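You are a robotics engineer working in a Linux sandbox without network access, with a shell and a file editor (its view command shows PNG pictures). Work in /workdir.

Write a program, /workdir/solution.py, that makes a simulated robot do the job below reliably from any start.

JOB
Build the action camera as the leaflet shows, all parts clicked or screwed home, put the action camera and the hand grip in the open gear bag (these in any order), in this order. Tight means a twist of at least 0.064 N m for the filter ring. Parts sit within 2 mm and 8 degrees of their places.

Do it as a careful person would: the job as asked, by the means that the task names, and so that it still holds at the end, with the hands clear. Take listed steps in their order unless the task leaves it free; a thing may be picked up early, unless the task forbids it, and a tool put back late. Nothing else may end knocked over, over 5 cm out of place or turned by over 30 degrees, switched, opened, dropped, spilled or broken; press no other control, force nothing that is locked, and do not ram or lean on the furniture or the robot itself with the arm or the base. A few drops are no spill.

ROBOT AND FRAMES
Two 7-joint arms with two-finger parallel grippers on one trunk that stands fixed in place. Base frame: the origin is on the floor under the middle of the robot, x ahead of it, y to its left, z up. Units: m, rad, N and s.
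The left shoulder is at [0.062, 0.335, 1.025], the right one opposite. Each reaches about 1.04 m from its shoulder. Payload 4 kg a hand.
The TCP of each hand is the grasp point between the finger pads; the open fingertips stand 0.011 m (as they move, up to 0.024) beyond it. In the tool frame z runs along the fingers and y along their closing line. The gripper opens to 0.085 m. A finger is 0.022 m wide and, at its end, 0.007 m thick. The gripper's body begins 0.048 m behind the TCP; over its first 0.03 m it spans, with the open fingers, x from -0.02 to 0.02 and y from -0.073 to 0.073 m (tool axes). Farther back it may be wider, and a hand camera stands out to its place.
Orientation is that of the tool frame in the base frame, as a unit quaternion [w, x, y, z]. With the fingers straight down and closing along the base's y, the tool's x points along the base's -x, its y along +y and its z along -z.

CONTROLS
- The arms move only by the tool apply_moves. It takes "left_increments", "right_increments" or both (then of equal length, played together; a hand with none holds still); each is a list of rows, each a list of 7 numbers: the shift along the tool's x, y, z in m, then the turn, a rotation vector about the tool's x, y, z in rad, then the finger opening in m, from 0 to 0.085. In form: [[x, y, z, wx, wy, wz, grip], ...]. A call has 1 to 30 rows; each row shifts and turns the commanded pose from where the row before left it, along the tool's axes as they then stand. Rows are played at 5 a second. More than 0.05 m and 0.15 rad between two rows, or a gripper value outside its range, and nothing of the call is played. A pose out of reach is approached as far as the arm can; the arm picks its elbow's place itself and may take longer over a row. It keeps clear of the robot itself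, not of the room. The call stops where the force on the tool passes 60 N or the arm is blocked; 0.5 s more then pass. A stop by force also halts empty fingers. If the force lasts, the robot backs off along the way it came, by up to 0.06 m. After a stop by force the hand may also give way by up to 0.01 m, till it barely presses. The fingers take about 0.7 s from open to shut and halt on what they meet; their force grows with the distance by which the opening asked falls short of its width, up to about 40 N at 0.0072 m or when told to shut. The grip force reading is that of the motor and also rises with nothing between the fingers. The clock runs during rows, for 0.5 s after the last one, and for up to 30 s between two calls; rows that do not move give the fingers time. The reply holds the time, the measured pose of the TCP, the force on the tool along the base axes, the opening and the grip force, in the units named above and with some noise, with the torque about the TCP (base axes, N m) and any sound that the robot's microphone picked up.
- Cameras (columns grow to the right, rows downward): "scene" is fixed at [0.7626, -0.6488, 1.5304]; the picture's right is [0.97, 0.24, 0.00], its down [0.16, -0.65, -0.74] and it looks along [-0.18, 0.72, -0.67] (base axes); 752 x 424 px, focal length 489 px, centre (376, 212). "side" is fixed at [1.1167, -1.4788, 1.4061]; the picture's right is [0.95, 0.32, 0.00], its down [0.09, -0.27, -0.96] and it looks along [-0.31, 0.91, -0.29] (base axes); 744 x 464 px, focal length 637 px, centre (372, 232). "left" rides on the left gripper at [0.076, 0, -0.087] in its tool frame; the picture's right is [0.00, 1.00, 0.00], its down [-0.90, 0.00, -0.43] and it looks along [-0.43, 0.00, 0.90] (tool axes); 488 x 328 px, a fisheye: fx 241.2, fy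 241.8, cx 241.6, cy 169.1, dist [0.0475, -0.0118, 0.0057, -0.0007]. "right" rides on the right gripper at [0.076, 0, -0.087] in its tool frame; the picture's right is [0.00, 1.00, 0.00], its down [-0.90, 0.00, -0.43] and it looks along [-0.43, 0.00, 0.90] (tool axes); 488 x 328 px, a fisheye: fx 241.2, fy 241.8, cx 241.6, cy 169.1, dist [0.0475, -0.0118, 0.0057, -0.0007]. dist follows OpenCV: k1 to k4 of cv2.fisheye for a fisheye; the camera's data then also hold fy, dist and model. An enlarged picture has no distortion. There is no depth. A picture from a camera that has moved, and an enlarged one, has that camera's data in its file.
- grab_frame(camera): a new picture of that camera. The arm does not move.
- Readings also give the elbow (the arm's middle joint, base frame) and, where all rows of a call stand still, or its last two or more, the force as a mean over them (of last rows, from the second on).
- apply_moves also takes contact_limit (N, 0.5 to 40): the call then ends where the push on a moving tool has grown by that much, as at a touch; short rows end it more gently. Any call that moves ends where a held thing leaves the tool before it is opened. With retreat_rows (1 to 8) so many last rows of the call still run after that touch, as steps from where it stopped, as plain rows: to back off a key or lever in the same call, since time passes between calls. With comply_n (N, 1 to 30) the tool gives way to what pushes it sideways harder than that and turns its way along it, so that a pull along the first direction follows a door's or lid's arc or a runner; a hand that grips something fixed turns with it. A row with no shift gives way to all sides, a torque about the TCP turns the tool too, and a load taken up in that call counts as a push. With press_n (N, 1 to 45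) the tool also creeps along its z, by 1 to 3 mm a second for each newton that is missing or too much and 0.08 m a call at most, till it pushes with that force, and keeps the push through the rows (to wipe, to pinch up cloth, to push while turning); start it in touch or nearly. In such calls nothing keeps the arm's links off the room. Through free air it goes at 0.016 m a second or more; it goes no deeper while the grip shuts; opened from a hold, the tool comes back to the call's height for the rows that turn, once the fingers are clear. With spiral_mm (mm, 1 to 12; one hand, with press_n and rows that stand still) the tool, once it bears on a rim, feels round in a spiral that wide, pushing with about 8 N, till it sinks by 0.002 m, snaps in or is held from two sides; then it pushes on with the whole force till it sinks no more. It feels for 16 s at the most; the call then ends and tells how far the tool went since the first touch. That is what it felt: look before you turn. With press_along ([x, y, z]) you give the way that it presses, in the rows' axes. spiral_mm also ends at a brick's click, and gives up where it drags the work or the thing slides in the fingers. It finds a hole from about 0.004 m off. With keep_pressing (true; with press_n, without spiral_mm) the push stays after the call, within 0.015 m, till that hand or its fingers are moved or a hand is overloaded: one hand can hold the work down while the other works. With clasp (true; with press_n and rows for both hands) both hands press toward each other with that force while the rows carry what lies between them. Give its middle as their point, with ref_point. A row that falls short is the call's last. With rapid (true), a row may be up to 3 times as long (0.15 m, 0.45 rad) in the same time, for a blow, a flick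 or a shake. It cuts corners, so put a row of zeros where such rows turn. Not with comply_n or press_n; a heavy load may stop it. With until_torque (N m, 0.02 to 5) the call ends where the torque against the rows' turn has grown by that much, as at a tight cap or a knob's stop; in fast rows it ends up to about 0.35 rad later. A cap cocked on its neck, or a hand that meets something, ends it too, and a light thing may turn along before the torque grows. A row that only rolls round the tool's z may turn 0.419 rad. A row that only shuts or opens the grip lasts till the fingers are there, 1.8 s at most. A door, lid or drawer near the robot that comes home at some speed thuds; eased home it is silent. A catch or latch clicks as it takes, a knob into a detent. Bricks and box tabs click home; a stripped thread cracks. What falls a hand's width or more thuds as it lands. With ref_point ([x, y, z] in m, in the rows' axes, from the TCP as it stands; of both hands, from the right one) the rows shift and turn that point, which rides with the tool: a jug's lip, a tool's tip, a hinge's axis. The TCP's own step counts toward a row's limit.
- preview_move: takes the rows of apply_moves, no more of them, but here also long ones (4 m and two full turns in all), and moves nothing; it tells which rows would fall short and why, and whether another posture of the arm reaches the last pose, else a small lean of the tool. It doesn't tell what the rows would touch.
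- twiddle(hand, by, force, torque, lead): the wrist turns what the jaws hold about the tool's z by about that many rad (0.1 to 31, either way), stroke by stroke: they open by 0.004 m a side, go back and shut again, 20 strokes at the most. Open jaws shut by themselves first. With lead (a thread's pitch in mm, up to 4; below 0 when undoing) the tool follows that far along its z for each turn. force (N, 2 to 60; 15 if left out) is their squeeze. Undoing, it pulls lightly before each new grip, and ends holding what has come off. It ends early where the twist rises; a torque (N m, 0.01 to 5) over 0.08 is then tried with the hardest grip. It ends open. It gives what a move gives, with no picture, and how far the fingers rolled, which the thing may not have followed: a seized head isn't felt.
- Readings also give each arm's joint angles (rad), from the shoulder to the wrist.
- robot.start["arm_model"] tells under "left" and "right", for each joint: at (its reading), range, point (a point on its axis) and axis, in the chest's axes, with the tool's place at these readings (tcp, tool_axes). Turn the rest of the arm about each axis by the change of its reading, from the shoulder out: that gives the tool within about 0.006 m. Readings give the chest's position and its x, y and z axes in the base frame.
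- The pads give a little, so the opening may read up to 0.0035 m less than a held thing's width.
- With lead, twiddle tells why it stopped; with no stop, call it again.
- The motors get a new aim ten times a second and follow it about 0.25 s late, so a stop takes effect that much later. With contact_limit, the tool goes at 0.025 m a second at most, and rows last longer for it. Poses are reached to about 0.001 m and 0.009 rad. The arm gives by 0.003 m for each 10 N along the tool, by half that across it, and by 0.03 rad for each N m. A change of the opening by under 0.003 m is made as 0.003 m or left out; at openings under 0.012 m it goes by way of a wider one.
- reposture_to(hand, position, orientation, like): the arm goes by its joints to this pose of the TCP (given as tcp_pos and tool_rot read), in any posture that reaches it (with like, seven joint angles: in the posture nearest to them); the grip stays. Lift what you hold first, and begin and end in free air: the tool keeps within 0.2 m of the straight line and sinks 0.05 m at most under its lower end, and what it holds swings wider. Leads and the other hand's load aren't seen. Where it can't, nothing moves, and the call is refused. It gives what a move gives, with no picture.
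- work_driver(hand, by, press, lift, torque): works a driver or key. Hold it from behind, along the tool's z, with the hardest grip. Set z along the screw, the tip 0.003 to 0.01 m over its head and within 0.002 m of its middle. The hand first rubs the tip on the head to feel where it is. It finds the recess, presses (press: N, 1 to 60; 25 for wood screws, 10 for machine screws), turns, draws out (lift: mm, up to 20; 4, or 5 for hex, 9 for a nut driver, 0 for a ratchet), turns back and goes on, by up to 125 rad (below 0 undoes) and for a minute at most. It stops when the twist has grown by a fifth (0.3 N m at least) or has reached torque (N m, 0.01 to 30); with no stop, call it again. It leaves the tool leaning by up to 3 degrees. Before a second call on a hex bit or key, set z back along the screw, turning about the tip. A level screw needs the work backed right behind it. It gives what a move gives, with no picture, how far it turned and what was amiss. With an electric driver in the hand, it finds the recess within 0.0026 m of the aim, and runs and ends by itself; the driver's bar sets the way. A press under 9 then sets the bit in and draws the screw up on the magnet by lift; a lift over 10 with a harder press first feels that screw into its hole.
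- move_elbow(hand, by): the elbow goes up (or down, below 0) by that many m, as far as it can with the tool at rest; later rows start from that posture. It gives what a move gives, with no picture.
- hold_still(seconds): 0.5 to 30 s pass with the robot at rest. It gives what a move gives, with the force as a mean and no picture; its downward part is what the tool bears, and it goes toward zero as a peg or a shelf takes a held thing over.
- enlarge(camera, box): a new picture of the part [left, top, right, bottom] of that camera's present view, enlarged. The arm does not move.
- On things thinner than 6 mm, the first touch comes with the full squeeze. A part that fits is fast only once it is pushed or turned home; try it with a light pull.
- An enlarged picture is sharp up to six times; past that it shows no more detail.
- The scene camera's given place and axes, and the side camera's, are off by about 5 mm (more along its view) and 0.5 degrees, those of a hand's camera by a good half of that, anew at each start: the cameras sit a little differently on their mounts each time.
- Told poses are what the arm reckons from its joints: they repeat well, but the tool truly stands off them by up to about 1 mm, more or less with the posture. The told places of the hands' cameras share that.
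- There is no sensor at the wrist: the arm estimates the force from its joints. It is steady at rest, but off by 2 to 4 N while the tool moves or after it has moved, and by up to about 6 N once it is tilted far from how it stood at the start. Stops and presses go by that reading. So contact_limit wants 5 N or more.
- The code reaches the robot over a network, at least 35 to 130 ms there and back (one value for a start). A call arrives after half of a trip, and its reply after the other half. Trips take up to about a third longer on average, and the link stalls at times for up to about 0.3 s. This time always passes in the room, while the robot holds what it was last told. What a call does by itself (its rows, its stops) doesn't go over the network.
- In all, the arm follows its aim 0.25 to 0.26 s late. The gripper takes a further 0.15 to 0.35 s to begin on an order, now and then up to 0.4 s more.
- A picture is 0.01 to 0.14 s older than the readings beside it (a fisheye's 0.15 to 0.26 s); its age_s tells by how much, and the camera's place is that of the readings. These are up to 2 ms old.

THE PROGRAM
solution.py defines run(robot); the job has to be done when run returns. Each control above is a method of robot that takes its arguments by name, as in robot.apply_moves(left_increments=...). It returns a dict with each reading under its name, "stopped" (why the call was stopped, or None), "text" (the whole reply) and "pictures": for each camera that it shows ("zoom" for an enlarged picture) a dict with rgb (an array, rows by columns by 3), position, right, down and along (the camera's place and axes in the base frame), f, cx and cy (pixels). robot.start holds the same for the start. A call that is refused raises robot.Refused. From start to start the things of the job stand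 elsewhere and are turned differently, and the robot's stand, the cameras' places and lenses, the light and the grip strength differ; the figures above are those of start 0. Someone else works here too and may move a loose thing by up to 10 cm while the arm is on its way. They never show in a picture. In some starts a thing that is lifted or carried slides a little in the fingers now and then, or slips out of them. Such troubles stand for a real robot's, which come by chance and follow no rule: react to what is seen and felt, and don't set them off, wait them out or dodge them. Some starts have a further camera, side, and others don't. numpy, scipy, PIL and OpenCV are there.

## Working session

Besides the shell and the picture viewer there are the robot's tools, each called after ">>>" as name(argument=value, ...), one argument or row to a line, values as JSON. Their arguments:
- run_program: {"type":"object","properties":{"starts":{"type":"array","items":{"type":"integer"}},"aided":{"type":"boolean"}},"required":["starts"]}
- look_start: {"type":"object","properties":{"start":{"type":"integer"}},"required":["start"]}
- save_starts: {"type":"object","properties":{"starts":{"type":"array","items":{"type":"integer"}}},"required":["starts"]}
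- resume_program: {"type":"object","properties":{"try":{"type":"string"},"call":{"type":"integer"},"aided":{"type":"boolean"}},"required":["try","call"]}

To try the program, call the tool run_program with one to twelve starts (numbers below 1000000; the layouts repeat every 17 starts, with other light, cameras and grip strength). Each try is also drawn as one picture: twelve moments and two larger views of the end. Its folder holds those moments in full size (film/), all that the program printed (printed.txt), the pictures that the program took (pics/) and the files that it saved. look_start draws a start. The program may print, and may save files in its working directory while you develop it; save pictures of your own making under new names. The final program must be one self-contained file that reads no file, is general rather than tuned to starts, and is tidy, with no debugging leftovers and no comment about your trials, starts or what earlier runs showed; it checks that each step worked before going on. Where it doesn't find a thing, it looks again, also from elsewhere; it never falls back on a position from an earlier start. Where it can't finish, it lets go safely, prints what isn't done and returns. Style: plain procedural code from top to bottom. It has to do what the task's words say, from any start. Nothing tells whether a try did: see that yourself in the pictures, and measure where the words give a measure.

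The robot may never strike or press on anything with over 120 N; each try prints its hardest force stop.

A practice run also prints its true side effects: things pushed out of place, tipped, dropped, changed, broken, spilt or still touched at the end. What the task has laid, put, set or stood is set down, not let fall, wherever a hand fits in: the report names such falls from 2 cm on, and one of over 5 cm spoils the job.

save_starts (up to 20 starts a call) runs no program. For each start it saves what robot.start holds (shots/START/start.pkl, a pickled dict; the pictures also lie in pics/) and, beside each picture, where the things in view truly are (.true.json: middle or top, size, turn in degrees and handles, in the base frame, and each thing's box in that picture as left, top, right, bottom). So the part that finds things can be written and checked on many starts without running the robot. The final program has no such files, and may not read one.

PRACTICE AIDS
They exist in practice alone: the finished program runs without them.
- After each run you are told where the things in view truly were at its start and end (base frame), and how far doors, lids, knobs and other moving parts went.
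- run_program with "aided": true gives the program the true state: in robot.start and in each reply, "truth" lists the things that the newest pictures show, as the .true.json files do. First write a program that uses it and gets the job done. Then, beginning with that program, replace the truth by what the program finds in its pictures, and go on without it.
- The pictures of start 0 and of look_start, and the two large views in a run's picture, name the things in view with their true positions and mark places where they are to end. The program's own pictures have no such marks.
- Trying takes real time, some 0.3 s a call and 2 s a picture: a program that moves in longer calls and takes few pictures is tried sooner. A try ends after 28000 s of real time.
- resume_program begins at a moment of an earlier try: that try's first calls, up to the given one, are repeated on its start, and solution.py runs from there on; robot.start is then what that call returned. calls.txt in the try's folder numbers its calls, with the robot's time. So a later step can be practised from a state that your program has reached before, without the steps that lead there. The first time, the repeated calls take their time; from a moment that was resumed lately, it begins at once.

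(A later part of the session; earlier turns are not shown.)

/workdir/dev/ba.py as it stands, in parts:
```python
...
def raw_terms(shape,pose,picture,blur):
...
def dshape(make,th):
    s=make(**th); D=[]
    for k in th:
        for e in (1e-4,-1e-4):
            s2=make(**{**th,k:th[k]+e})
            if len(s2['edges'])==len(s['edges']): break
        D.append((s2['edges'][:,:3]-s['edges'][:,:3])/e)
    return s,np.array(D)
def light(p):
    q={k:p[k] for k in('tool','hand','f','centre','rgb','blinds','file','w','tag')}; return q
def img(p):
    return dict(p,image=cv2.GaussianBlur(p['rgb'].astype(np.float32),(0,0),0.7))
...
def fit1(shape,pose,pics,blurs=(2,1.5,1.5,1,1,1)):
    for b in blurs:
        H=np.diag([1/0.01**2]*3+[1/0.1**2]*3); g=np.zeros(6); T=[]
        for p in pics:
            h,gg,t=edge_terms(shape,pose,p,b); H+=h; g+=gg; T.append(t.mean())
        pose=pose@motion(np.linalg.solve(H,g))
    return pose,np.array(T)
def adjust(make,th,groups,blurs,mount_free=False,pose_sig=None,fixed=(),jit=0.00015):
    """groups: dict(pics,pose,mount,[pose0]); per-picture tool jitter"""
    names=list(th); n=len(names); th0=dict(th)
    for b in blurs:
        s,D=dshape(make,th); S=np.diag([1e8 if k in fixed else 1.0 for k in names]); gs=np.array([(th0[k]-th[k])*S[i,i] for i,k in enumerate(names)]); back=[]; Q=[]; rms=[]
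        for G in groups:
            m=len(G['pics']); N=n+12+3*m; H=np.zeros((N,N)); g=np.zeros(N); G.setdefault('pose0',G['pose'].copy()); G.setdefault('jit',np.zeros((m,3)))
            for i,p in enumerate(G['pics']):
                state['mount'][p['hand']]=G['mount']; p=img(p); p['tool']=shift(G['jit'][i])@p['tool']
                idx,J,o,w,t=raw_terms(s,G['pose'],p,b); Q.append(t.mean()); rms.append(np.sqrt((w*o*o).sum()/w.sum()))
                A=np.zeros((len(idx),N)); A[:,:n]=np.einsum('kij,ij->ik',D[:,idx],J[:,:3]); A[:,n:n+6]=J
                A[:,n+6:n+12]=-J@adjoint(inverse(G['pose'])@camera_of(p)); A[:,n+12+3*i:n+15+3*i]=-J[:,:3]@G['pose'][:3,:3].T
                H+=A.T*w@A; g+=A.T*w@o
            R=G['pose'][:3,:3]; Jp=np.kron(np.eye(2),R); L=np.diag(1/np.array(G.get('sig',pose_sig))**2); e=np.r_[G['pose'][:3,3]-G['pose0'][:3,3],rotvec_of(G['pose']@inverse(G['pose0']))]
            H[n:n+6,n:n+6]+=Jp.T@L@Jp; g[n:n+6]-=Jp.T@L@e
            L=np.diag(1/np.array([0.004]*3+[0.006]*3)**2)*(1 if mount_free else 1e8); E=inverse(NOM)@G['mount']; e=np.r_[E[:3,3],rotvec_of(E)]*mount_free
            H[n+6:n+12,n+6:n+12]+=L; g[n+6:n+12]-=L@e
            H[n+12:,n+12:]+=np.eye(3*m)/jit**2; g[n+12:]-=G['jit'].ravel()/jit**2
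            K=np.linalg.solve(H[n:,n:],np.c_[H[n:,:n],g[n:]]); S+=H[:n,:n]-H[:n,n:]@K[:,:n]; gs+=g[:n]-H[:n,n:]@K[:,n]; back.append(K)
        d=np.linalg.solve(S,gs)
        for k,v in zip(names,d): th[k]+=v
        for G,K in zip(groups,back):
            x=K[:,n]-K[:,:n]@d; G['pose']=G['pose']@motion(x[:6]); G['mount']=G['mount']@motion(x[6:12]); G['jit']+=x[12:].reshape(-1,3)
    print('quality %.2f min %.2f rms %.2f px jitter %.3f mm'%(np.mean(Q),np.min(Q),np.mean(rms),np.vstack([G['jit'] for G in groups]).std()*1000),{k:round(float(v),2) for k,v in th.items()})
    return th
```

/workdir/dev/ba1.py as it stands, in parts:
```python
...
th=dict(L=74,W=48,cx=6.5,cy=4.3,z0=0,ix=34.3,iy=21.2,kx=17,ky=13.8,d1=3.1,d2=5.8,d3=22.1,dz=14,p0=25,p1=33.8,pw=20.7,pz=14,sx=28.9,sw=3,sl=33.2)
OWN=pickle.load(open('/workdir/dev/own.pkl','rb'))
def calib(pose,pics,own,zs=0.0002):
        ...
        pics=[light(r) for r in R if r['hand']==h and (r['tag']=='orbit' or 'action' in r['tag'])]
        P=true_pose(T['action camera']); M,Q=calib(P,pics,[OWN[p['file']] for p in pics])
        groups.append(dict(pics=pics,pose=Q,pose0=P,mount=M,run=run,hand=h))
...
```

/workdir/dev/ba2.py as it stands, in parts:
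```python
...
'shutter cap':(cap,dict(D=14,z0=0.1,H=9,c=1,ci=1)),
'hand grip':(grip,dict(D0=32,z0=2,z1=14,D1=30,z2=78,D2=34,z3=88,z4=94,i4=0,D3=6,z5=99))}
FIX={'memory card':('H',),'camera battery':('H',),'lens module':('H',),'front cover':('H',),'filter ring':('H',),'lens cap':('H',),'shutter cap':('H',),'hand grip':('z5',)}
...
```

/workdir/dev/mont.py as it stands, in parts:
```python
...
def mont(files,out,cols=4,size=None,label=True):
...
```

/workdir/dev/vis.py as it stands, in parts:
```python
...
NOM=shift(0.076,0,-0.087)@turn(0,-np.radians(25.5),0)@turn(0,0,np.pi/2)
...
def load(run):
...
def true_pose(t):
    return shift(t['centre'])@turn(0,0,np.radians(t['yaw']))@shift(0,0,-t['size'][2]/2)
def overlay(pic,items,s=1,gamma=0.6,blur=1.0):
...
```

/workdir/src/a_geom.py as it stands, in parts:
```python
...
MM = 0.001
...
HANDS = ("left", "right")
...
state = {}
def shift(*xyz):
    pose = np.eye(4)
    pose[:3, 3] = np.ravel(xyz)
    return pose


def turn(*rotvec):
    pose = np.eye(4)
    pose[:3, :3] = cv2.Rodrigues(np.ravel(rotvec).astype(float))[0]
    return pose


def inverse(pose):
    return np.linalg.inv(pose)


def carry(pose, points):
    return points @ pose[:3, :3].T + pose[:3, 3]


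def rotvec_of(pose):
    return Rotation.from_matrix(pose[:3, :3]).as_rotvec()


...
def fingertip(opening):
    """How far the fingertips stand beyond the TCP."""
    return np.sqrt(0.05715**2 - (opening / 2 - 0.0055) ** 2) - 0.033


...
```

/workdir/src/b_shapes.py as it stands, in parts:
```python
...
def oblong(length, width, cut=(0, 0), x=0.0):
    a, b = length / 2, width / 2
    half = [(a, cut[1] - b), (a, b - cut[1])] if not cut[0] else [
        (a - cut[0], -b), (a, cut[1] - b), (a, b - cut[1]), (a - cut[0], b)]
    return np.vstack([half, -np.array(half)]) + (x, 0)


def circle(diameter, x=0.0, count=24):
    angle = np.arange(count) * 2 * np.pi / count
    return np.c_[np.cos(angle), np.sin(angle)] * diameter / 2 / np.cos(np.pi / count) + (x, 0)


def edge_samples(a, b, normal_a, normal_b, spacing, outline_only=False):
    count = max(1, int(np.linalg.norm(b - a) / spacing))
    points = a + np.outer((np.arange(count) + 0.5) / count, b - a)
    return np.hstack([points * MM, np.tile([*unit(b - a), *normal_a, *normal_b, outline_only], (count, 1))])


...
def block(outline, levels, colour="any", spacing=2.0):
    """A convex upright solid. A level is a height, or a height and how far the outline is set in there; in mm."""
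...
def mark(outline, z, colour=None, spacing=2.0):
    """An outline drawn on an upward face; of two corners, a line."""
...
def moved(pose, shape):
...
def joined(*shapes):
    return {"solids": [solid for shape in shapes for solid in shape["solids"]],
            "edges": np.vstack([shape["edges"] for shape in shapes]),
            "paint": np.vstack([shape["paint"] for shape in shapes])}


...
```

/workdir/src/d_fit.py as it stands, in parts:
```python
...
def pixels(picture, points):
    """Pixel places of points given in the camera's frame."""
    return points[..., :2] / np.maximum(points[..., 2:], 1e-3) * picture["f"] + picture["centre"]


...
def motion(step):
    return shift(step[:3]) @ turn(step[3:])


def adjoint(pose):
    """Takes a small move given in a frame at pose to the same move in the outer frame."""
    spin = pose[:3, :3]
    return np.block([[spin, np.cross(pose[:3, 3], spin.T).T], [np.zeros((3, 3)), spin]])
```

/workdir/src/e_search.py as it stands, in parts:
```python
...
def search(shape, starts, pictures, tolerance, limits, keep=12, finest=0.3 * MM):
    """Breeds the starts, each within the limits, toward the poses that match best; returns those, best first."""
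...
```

View /tmp/m.png

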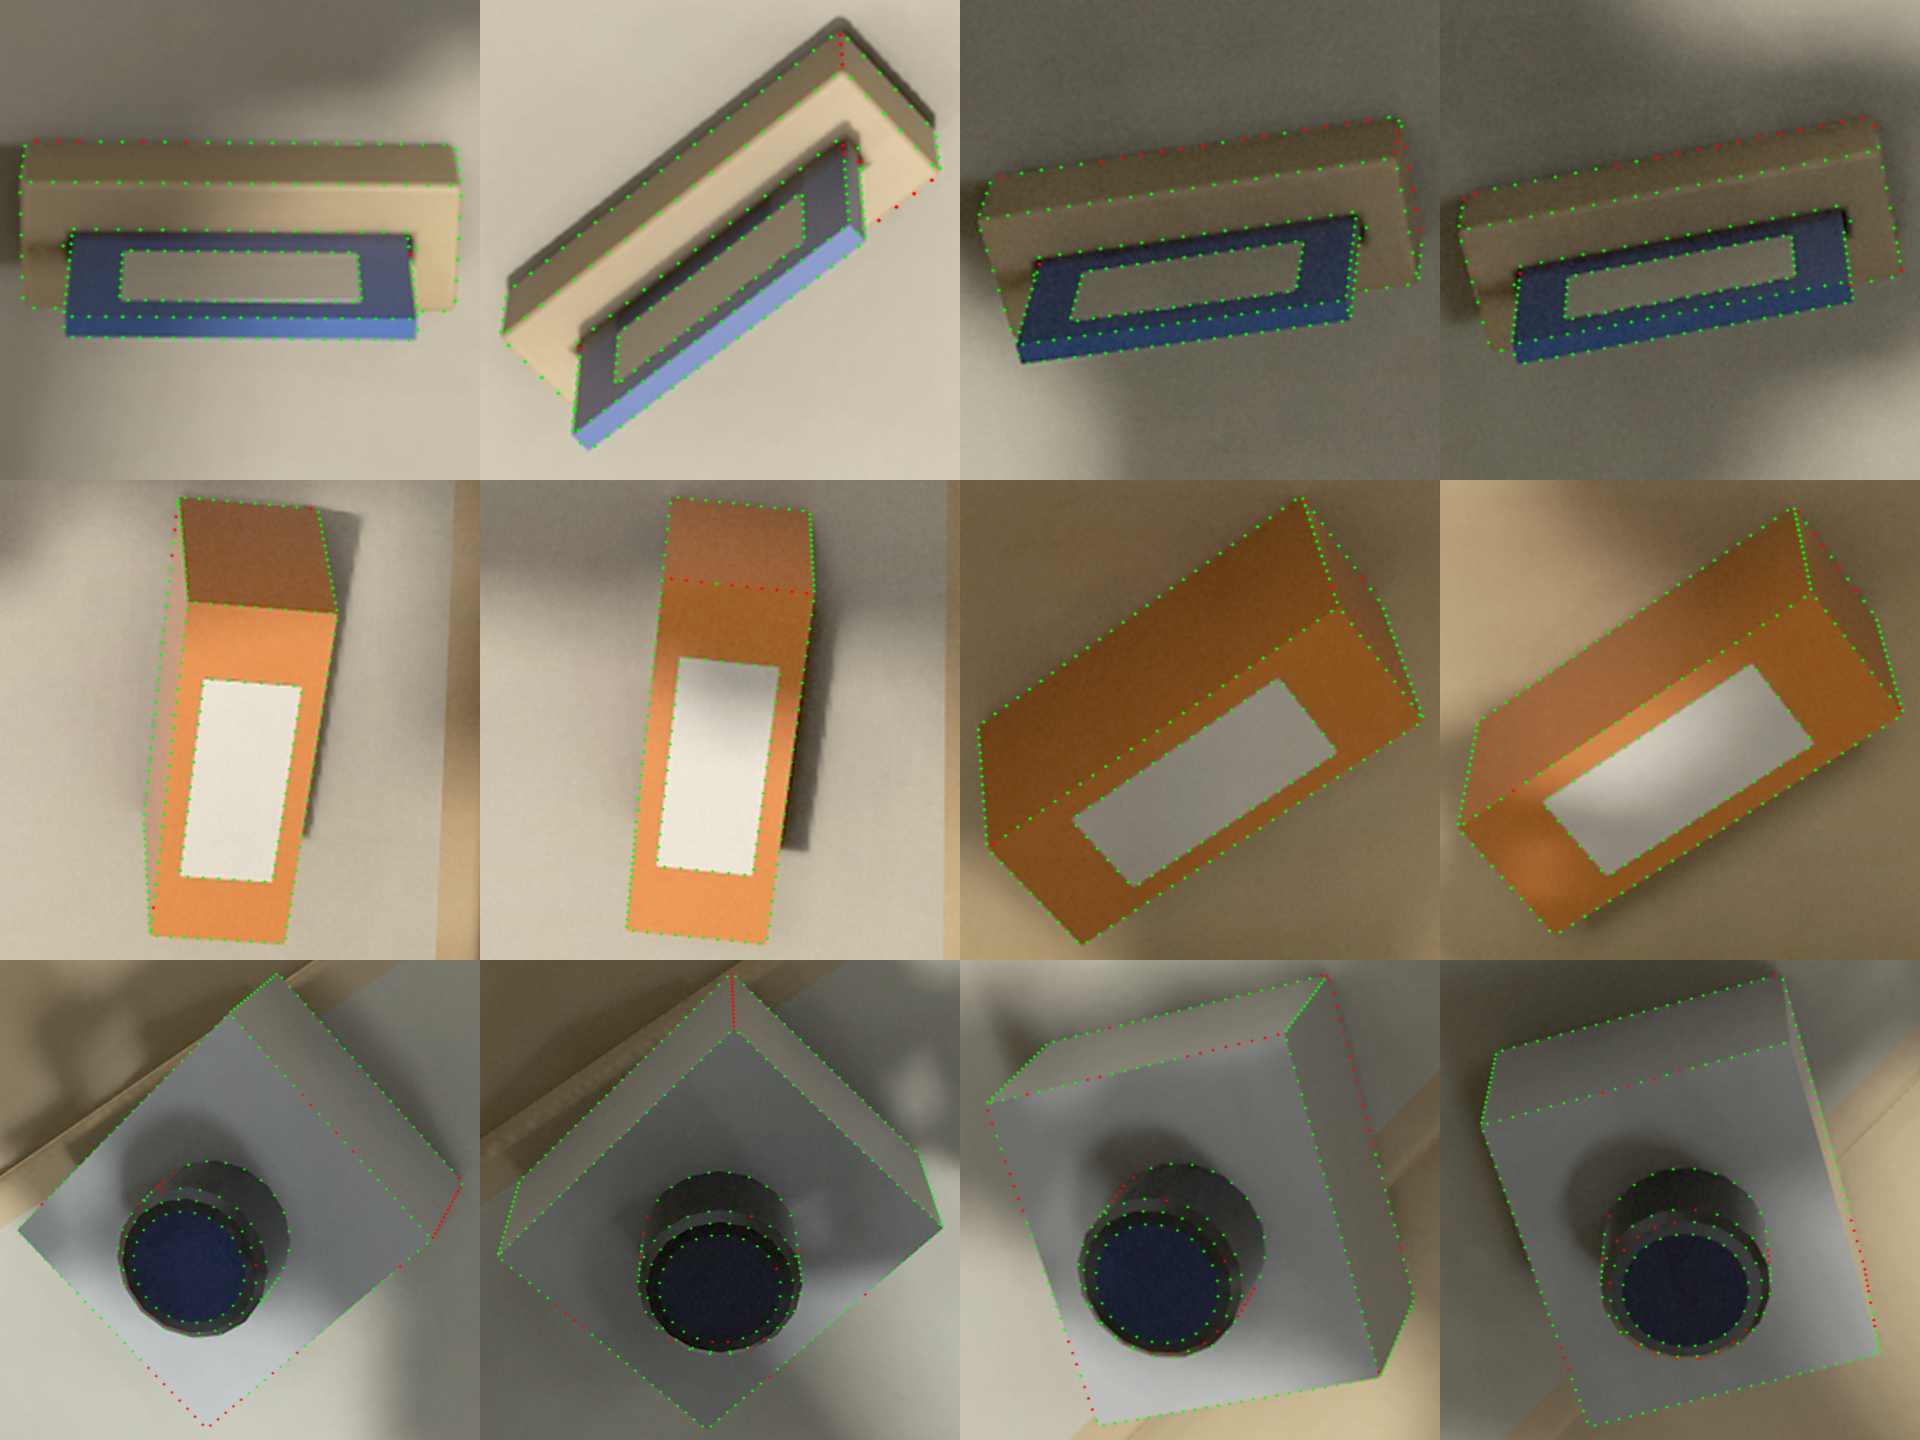

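```bash
cd /workdir; sed -i "s/D0=32,z0=2,z1=14,D1=30,z2=78,D2=34,z3=88,z4=94,i4=0,D3=6,z5=99/D0=32.1,z0=1.7,z1=14.3,D1=30.1,z2=78.1,D2=34.1,z3=88.4,z4=93.7,i4=0,D3=6.1,z5=99/" dev/ba2.py; python3 dev/ba2.py cover ring "lens cap" grip | tail -2
```

```text
quality 0.76 min 0.71 rms 0.44 px jitter 0.000 mm {'D0': 33.26, 'z0': 1.93, 'z1': 18.91, 'D1': 33.0, 'z2': 79.77, 'D2': 33.77, 'z3': 89.84, 'z4': 93.79, 'i4': 0.0, 'D3': 5.85, 'z5': 99.0}
   dz [-0.1 -0.1 -0.1 -0.   0.1  0.2 -0.3  0.1  0.   0.1 -0.2 -0.1  0.1  0.1 -0.   0. ]
```

View /tmp/m.png

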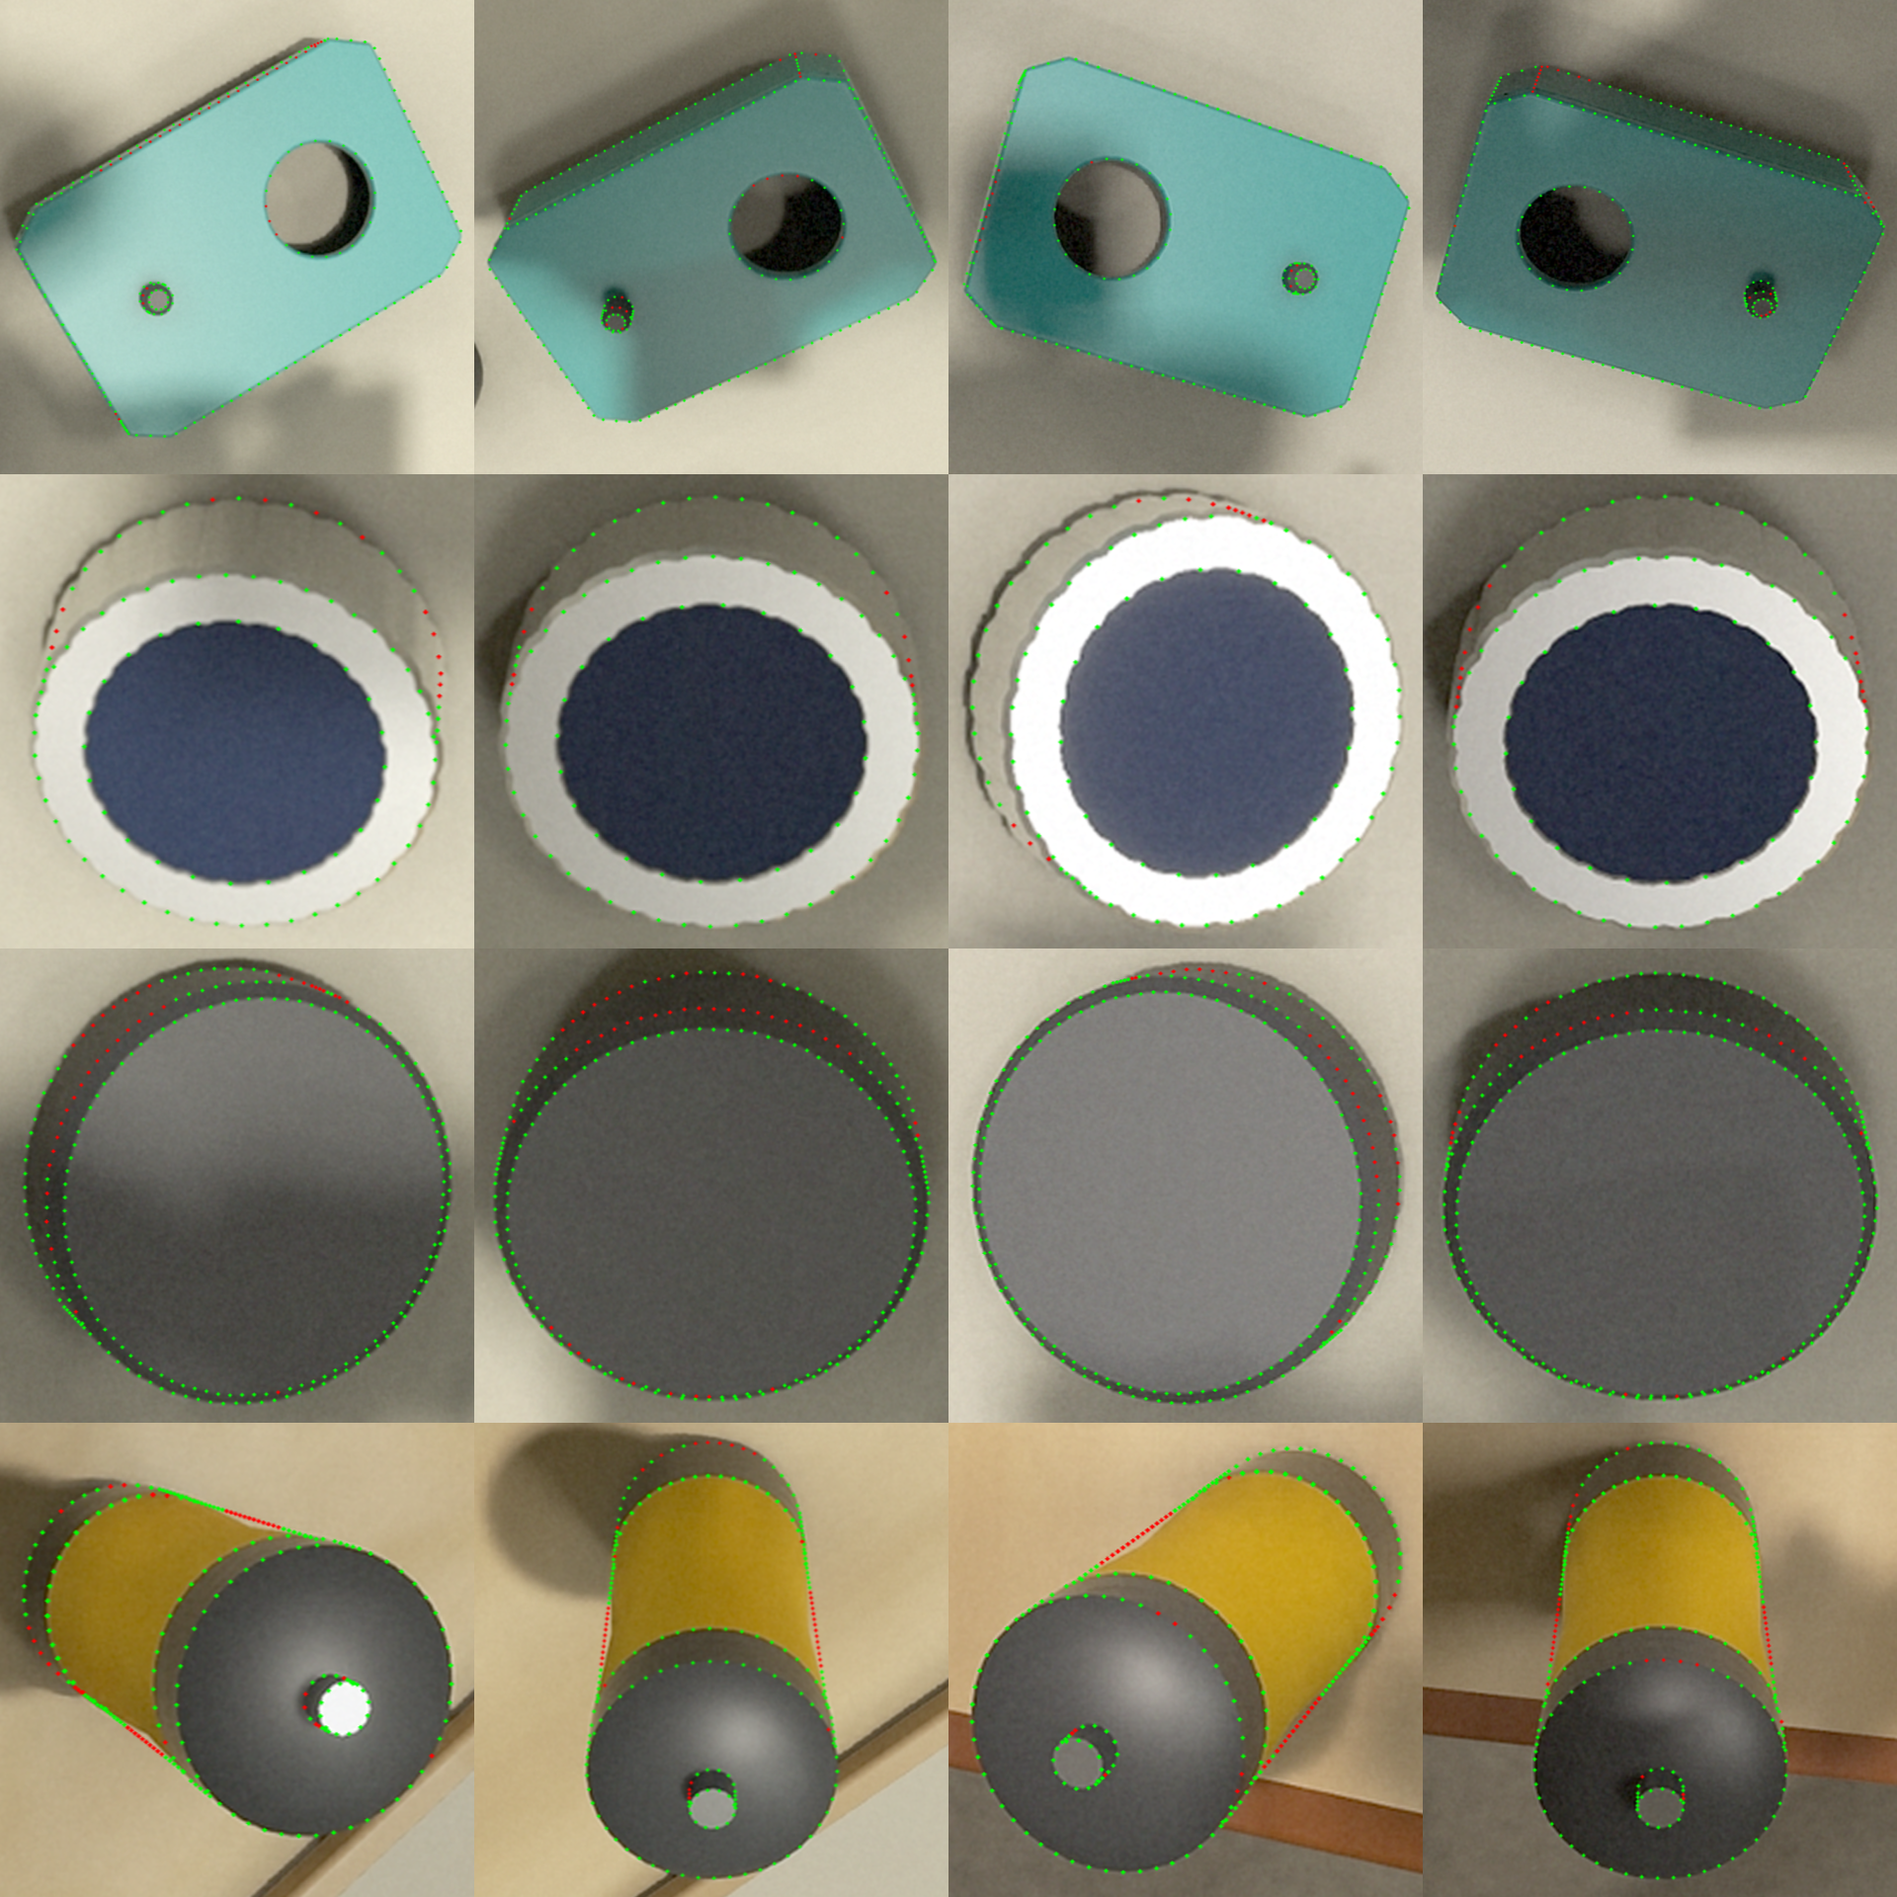

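```bash
cd /workdir; cat > dev/ba3.py <<'EOF'
exec(open('/workdir/dev/ba.py').read())
MOUNTS=pickle.load(open('/workdir/dev/mounts.pkl','rb'))
def pads(w,hw,L,T,r,dz,dw):
    a=np.linspace(0,np.pi/2,5); c=np.c_[hw-r+r*np.cos(a),-r+r*np.sin(a)]
    out=np.vstack([[(-hw,-L),(hw,-L)],c,(c*(-1,1))[::-1]])
    one=moved(shift(0,w/2+(T+dw)*MM,fingertip(w)+dz*MM)@turn(np.pi/2,0,0),block(out,[0,T],'dark',1.0))
    return joined(one,moved(turn(0,0,np.pi),one))
th=dict(hw=11,L=37.5,T=7.4,r=5,dz=0,dw=0)
if __name__=='__main__':
  ims=[]
  for run in RUNS[3:4]:
    R,T=load(run)
    for h in ['right']:
        state['mount'][h]=MOUNTS[run,h]
        for p in [r for r in R if r['tag']=='pads' and r['hand']==h]:
            im=overlay(p,[(pads(p['w'],**th),p['tool'])],2,0.4)
            # grid in the plane x=+7 mm
            for y in range(-80,81,10):
                for z in range(-60,31,10):
                    u=(pixels(p,carry(inverse(state['mount'][h]),np.array([7,y,z])*MM))+.5)*2
                    cv2.circle(im,tuple(int(v) for v in u),3,(0,0,255) if y==0 or z==0 else (0,255,255),-1)
            ims.append(im)
  mont(ims,'/tmp/m.png',2)
EOF
python3 dev/ba3.py
```

```text
(no output)
```

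View /tmp/m.png

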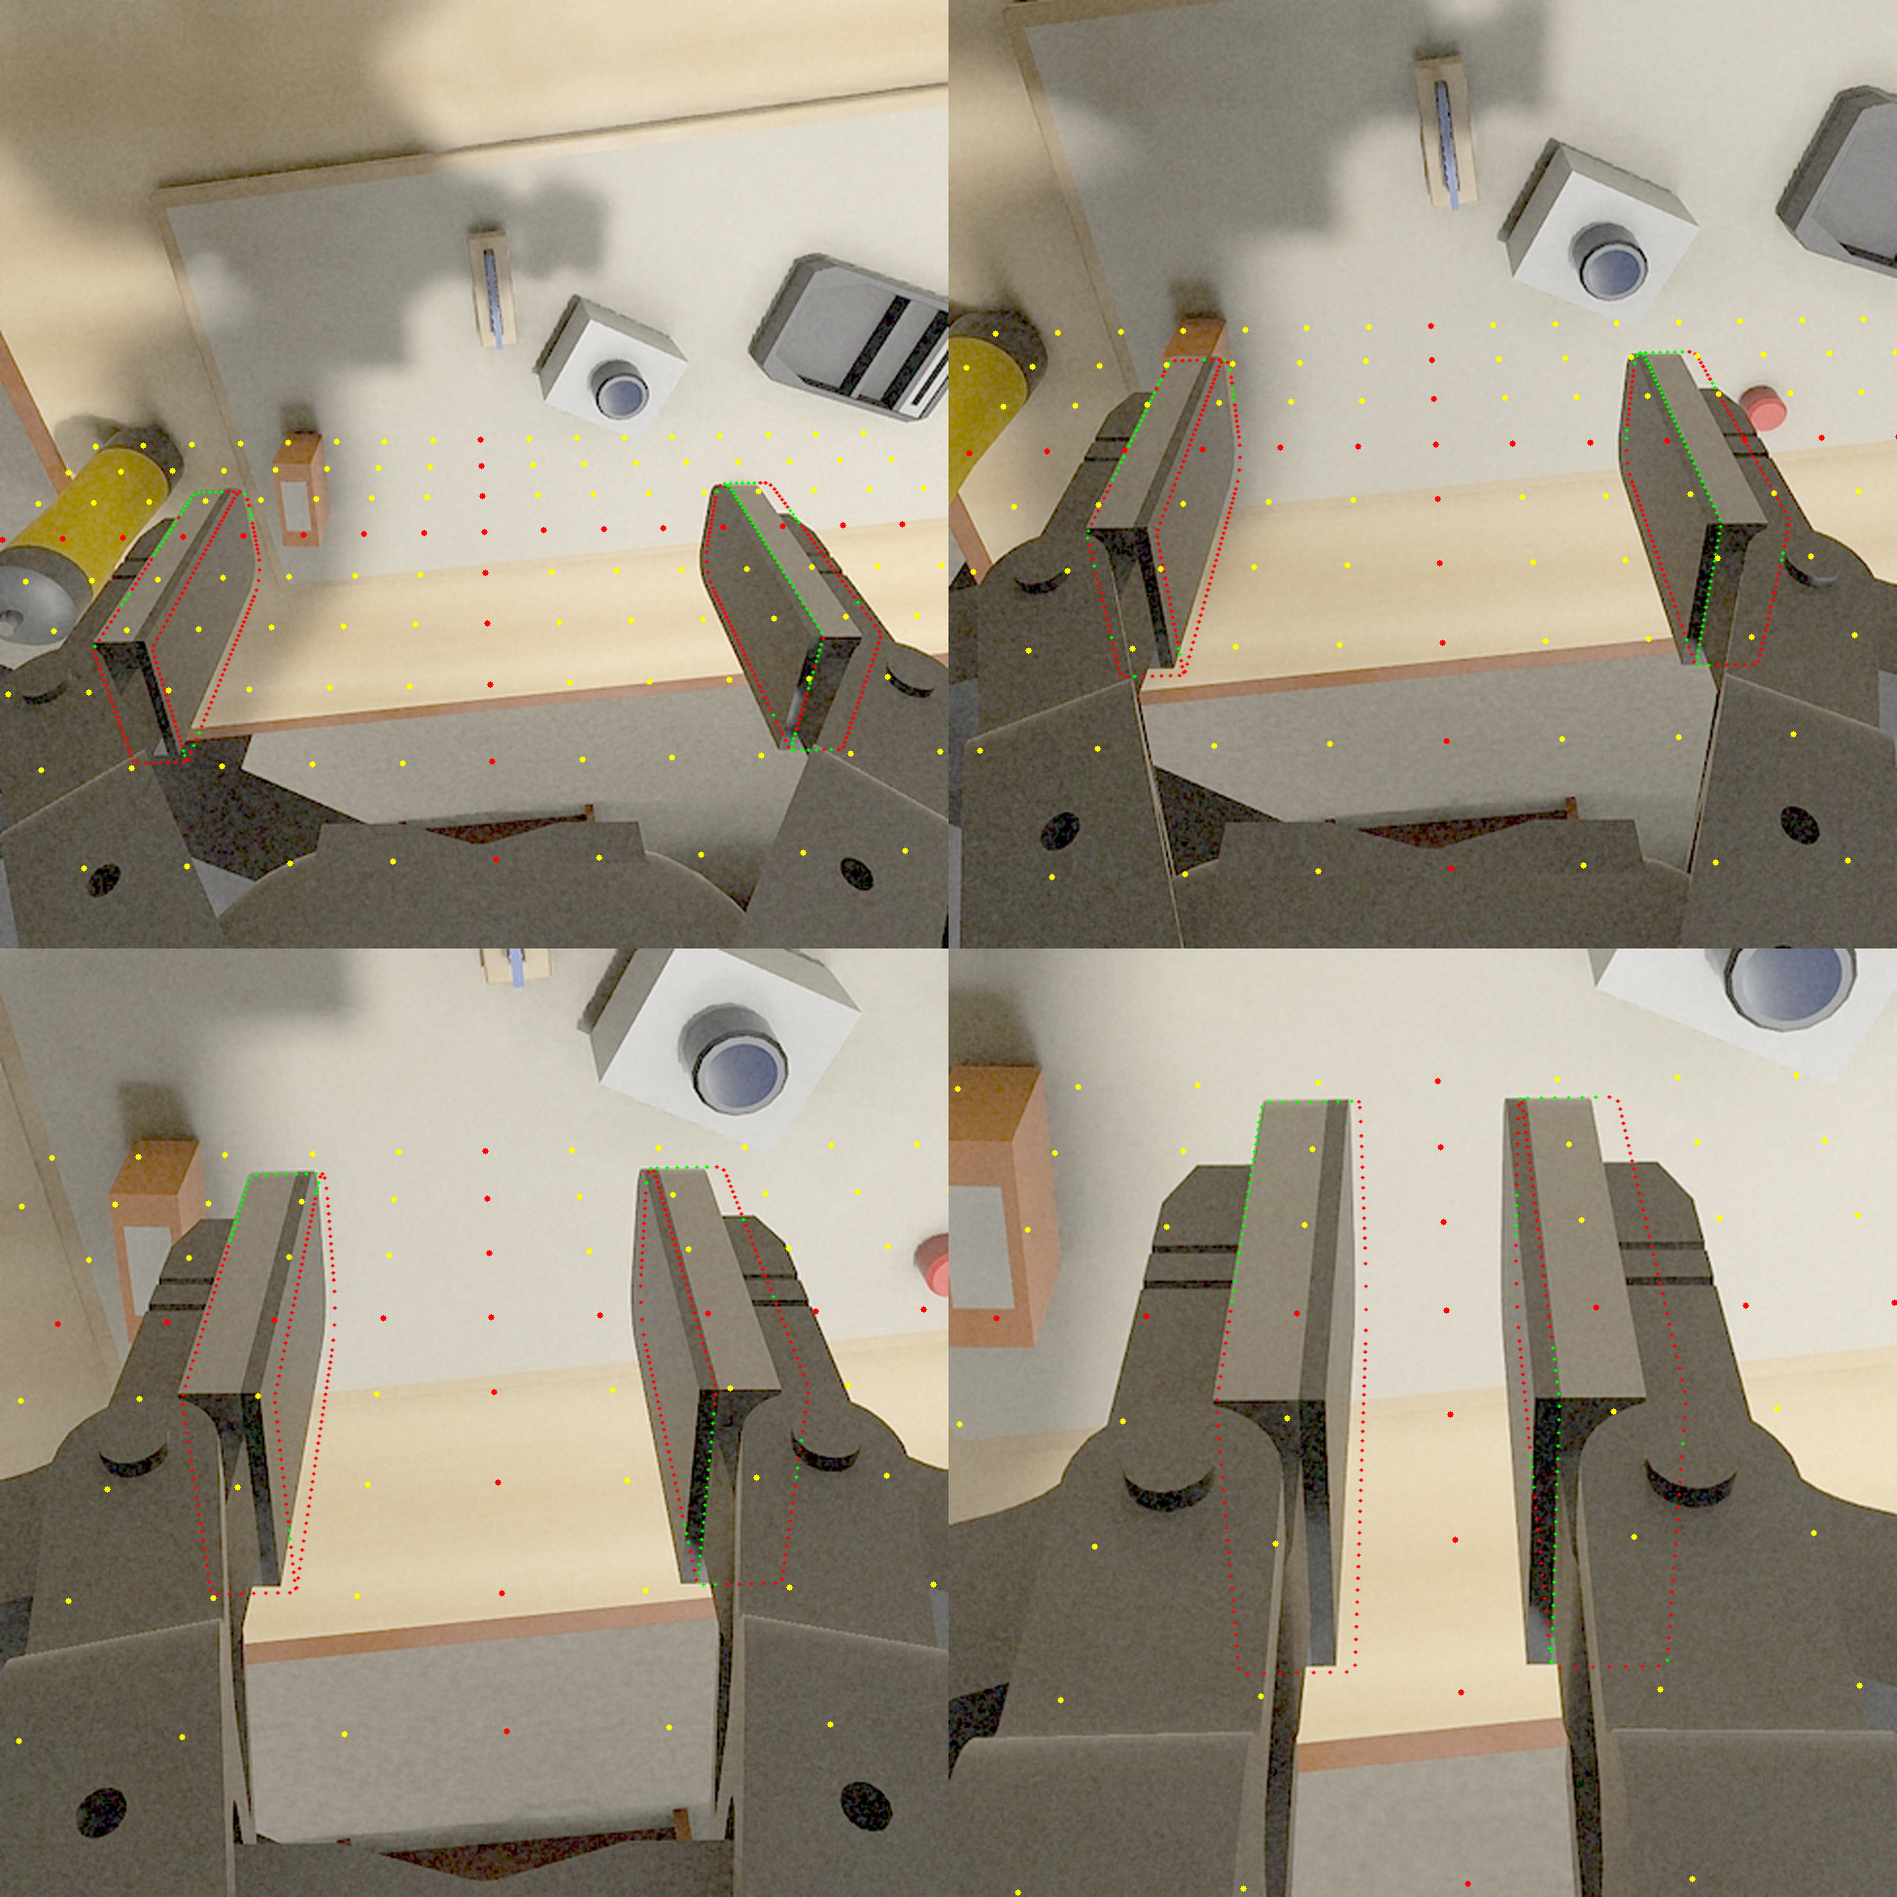

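```bash
cd /workdir; cat > dev/ba4.py <<'EOF'
exec(open('/workdir/dev/ba.py').read())
def pads(w,hw,L,T,r,dz,dw,s):
    a=np.linspace(0,np.pi/2,5); c=np.c_[hw-r+r*np.cos(a),-r+r*np.sin(a)]
    out=np.vstack([[(-hw,-L),(hw,-L)],c,(c*(-1,1))[::-1]])
    b=block(out,[0,T-s,T],'dark',1.0); e=b['edges']
    e=e[~((e[:,1]<(-L+0.01)*MM)&(e[:,2]<(T-s-0.01)*MM)&(np.abs(e[:,0])<(hw-0.01)*MM))]
    side=[edge_samples(np.array([x*hw,-L,0]),np.array([x*hw,-L,T]),np.array([x,0,0]),np.array([0,-1,0]),1.0) for x in(1,-1)]
    one=moved(shift(0,w/2+(T+dw)*MM,fingertip(w)+dz*MM)@turn(np.pi/2,0,0),dict(b,edges=np.vstack([e,*side])))
    return joined(one,moved(turn(0,0,np.pi),one))
th=dict(hw=11,L=37.5,T=7.1,r=5,dz=0,dw=0,s=1.6)
GS=[]
for run in RUNS[1:]:
    R,T=load(run)
    for h in HANDS:
        ps=[dict(r,tool=np.eye(4),free=np.ones((488,488),bool)) for r in R if r['tag']=='pads' and r['hand']==h]
        p=ps[2]; g=np.arange(-8,8.1,1.5)*MM
        st=np.array([shift(NOM[:3,:3]@[x,y,z]) for x in g for y in g for z in(-0.005,0,0.005)])
        Q=search(pads(p['w'],**th),st,[p],0.001,np.array([2,2,4,10,10,10])*MM)[0]
        GS.append(dict(run=run,hand=h,pics=[light(p) for p in ps],mount=inverse(Q)@NOM))
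names=list(th); n=len(names); th0=dict(th)
for b in (3,2,2,1.5,1.5,1,1,1,1):
    S=np.diag([1e8 if k in('dz',) else 1.0 for k in names]); gs=np.array([(th0[k]-th[k])*S[i,i] for i,k in enumerate(names)]); back=[]; Q=[];cache={}
    for G in GS:
        H=np.zeros((n+6,n+6)); g=np.zeros(n+6); state['mount'][G['hand']]=G['mount']; G['q']=[]
        for p in G['pics']:
            if p['w'] not in cache: cache[p['w']]=dshape(lambda **k:pads(p['w'],**k),th)
            s,D=cache[p['w']]
            idx,J,o,w,t=raw_terms(s,np.eye(4),img(p),b); G['q'].append(t.mean())
            A=np.c_[np.einsum('kij,ij->ik',D[:,idx],J[:,:3]),-J@adjoint(G['mount'])]; H+=A.T*w@A; g+=A.T*w@o
        L=np.diag(1/np.array([0.004]*3+[0.006]*3)**2); E=inverse(NOM)@G['mount']; H[n:,n:]+=L; g[n:]-=L@np.r_[E[:3,3],rotvec_of(E)]
        G['sig']=np.sqrt(np.diag(np.linalg.inv(H[n:,n:])))
        K=np.linalg.solve(H[n:,n:],np.c_[H[n:,:n],g[n:]]); S+=H[:n,:n]-H[:n,n:]@K[:,:n]; gs+=g[:n]-H[:n,n:]@K[:,n]; back.append(K)
    d=np.linalg.solve(S,gs)
    for k,v in zip(names,d): th[k]+=v
    for G,K in zip(GS,back): G['mount']=G['mount']@motion(K[:,n]-K[:,:n]@d)
print({k:round(float(v),2) for k,v in th.items()},GS[0]['sig'][:3]*1000,np.degrees(GS[0]['sig'][3:]))
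OWN=pickle.load(open('/workdir/dev/own.pkl','rb')); OLD=pickle.load(open('/workdir/dev/mounts.pkl','rb'))
BODY=joined(dict(block(oblong(73.7,47.7,(6.64,4.4)),[0.7,14],'dark'),solids=[]),mark(oblong(3.04,33.05,x=28.97),13.08),
        *[mark(np.array([a,b])*(1,s),14) for s in(1,-1) for a,b in[((-34.13,-13.8),(-16.8,-21.16)),((-16.8,-21.16),(22,-21.16))]],mark(np.array([(-34.13,-13.8),(-34.13,13.8)]),14),
        *[mark(np.array([(x,-20.5),(x,20.5)]),13) for x in(3.2,5.8,22.17,25.08)],mark(np.array([(33.72,-20.5),(33.72,16.5)]),13))
for G in GS:
    E=inverse(NOM)@G['mount']; O=inverse(NOM)@OLD[G['run'],G['hand']]; R,T=load(G['run']); state['mount'][G['hand']]=G['mount']; P=true_pose(T['action camera'])
    print(G['run'][-2:],G['hand'],np.round(G['q'],2),(E[:3,3]*1000).round(1),np.degrees(rotvec_of(E)).round(2),'old',(O[:3,3]*1000).round(1),np.degrees(rotvec_of(O)).round(2))
    out=[]
    for p in [r for r in R if r['hand']==G['hand'] and r['tag']=='orbit']:
        o,q=fit1(BODY,p['tool']@G['mount']@inverse(p['tool']@NOM)@OWN[p['file']],[p]); out.append(np.r_[(o-P)[:3,3]*1000,np.degrees(rotvec_of(o@inverse(P)))])
    print('      orbit mean',np.mean(out,0).round(2),'sd',np.std(out,0).round(2))
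pickle.dump({(G['run'],G['hand']):G['mount'] for G in GS},open('/workdir/dev/padmounts.pkl','wb'))
EOF
python3 dev/ba4.py
```

```text
{'hw': 10.97, 'L': 37.42, 'T': 6.61, 'r': 4.89, 'dz': 0.0, 'dw': 0.03, 's': 1.55} [0.117 0.186 0.076] [0.107 0.058 0.047]
18 left [0.88 0.75 0.88 0.87] [-0.   0.5  5.8] [-0.01 -0.25 -0.28] old [-0.4  0.7  6.9] [-0.02 -0.22 -0.1 ]
      orbit mean [-0.09  0.03  1.   -0.01 -0.11 -0.01] sd [0.59 0.38 0.45 0.12 0.18 0.14]
18 right [0.83 0.75 0.91 0.78] [-1.6 -0.4  3.1] [ 0.1   0.07 -0.2 ] old [-2.5 -1.6  3.8] [-0.32  0.24  0.51]
      orbit mean [-0.21 -0.51  0.6   0.41  0.02 -0.08] sd [0.65 0.81 0.19 0.55 0.15 0.1 ]
19 left [0.88 0.9  0.91 0.93] [-0.5 -2.6  0.1] [-0.16  0.15 -0.09] old [ 0.3 -2.8  0.8] [-0.29 -0.01 -0.  ]
      orbit mean [-0.08  0.31  0.51 -0.03  0.25 -0.15] sd [0.48 0.55 0.29 0.23 0.31 0.09]
19 right [0.84 0.91 0.93 0.91] [ 1.9  0.1 -2.9] [-0.    0.06 -0.28] old [ 2.  -0.2 -2.1] [-0.13 -0.06  0.02]
      orbit mean [ 0.27 -0.04  0.77  0.07  0.24 -0.17] sd [0.45 0.38 0.36 0.27 0.36 0.16]
20 left [0.8  0.93 0.88 0.61] [ 2.3 -0.7 -1. ] [-0.02 -0.26 -0.41] old [ 1.4 -1.8 -0.1] [-0.39 -0.09 -0.09]
      orbit mean [-0.3   0.36  0.82  0.05  0.02  0.12] sd [0.63 0.59 0.37 0.23 0.54 0.04]
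20 right [0.88 0.93 0.94 0.46] [-0.1 -0.  -1.3] [0.38 0.07 0.41] old [-1.6 -0.1 -0.5] [0.31 0.38 0.93]
      orbit mean [-0.67  0.84  1.03  0.06  0.14  0.25] sd [0.23 0.6  0.23 0.22 0.2  0.15]
21 left [0.89 0.83 0.76 0.7 ] [-1.6 -1.1 -1.1] [-0.    0.04  0.08] old [-1.3 -1.8 -0.2] [-0.12 -0.04 -0.01]
      orbit mean [ 0.12 -0.28  0.98 -0.26  0.1  -0.48] sd [0.24 0.16 0.33 0.58 0.23 0.12]
21 right [0.89 0.89 0.81 0.62] [-1.9  1.7  0.2] [ 0.09 -0.16  0.1 ] old [-1.8  1.   0.9] [-0.15 -0.2  -0.15]
      orbit mean [-0.7  -0.01  0.63 -0.26  0.07 -0.42] sd [0.38 0.65 0.23 0.61 0.31 0.06]
22 left [0.76 0.89 0.88 0.92] [-0.4  0.5 -3.4] [ 0.11 -0.08  0.05] old [-0.3 -0.3 -2.4] [-0.1  -0.11 -0.07]
      orbit mean [ 0.1   0.07  1.05 -0.01 -0.02 -0.41] sd [0.6  0.42 0.32 0.48 0.28 0.11]
22 right [0.87 0.88 0.93 0.72] [-1.5  1.7 -4.2] [-0.17 -0.11 -0.14] old [-0.7  2.  -3.7] [-0.22 -0.25 -0.55]
      orbit mean [-0.08  0.28  0.58  0.03 -0.22 -0.33] sd [0.53 0.45 0.22 0.37 0.12 0.09]
23 left [0.77 0.83 0.94 0.9 ] [-0.4  1.7 -1.8] [ 0.34  0.17 -0.1 ] old [-0.5  1.  -1.7] [0.   0.21 0.23]
      orbit mean [ 0.76  0.88 -0.04  0.28  0.41  0.03] sd [0.39 0.56 0.42 0.23 0.14 0.12]
23 right [0.88 0.81 0.95 0.92] [-0.3  0.2  4.9] [ 0.2  -0.15  0.22] old [-2.1  0.3  6.1] [0.17 0.3  0.57]
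      orbit mean [ 0.37 -0.71  1.23 -0.25 -0.05 -0.17] sd [0.46 0.72 0.3  0.33 0.19 0.06]
24 left [0.79 0.87 0.94 0.92] [ 1.7 -2.8 -3.2] [-0.1   0.33  0.07] old [ 1.9 -4.  -2.3] [-0.41  0.31 -0.02]
      orbit mean [ 0.4  -0.35  0.88  0.23 -0.24 -0.43] sd [0.5  0.34 0.19 0.2  0.29 0.1 ]
24 right [0.89 0.84 0.94 0.52] [ 0.6  1.6 -0.9] [ 0.02 -0.17  0.03] old [ 0.4  1.7 -0.1] [-0.08 -0.05 -0.01]
      orbit mean [-0.15  0.27  0.46  0.25  0.36 -0.53] sd [0.71 0.37 0.33 0.32 0.21 0.12]
25 left [0.87 0.83 0.91 0.83] [ 1.2 -1.7 -4.3] [0.09 0.07 0.19] old [ 1.8 -2.4 -2.7] [-0.07 -0.06  0.11]
      orbit mean [-0.14  0.37  1.65  0.04  0.02 -0.46] sd [0.91 0.43 0.53 0.21 0.83 0.05]
25 right [0.8  0.88 0.84 0.83] [2.9 2.3 1.1] [ 0.06 -0.01  0.2 ] old [2.5 2.2 2.1] [-0.07  0.11  0.06]
      orbit mean [ 0.08  0.22  0.8  -0.1   0.09 -0.5 ] sd [0.51 0.6  0.26 0.22 0.25 0.09]
```

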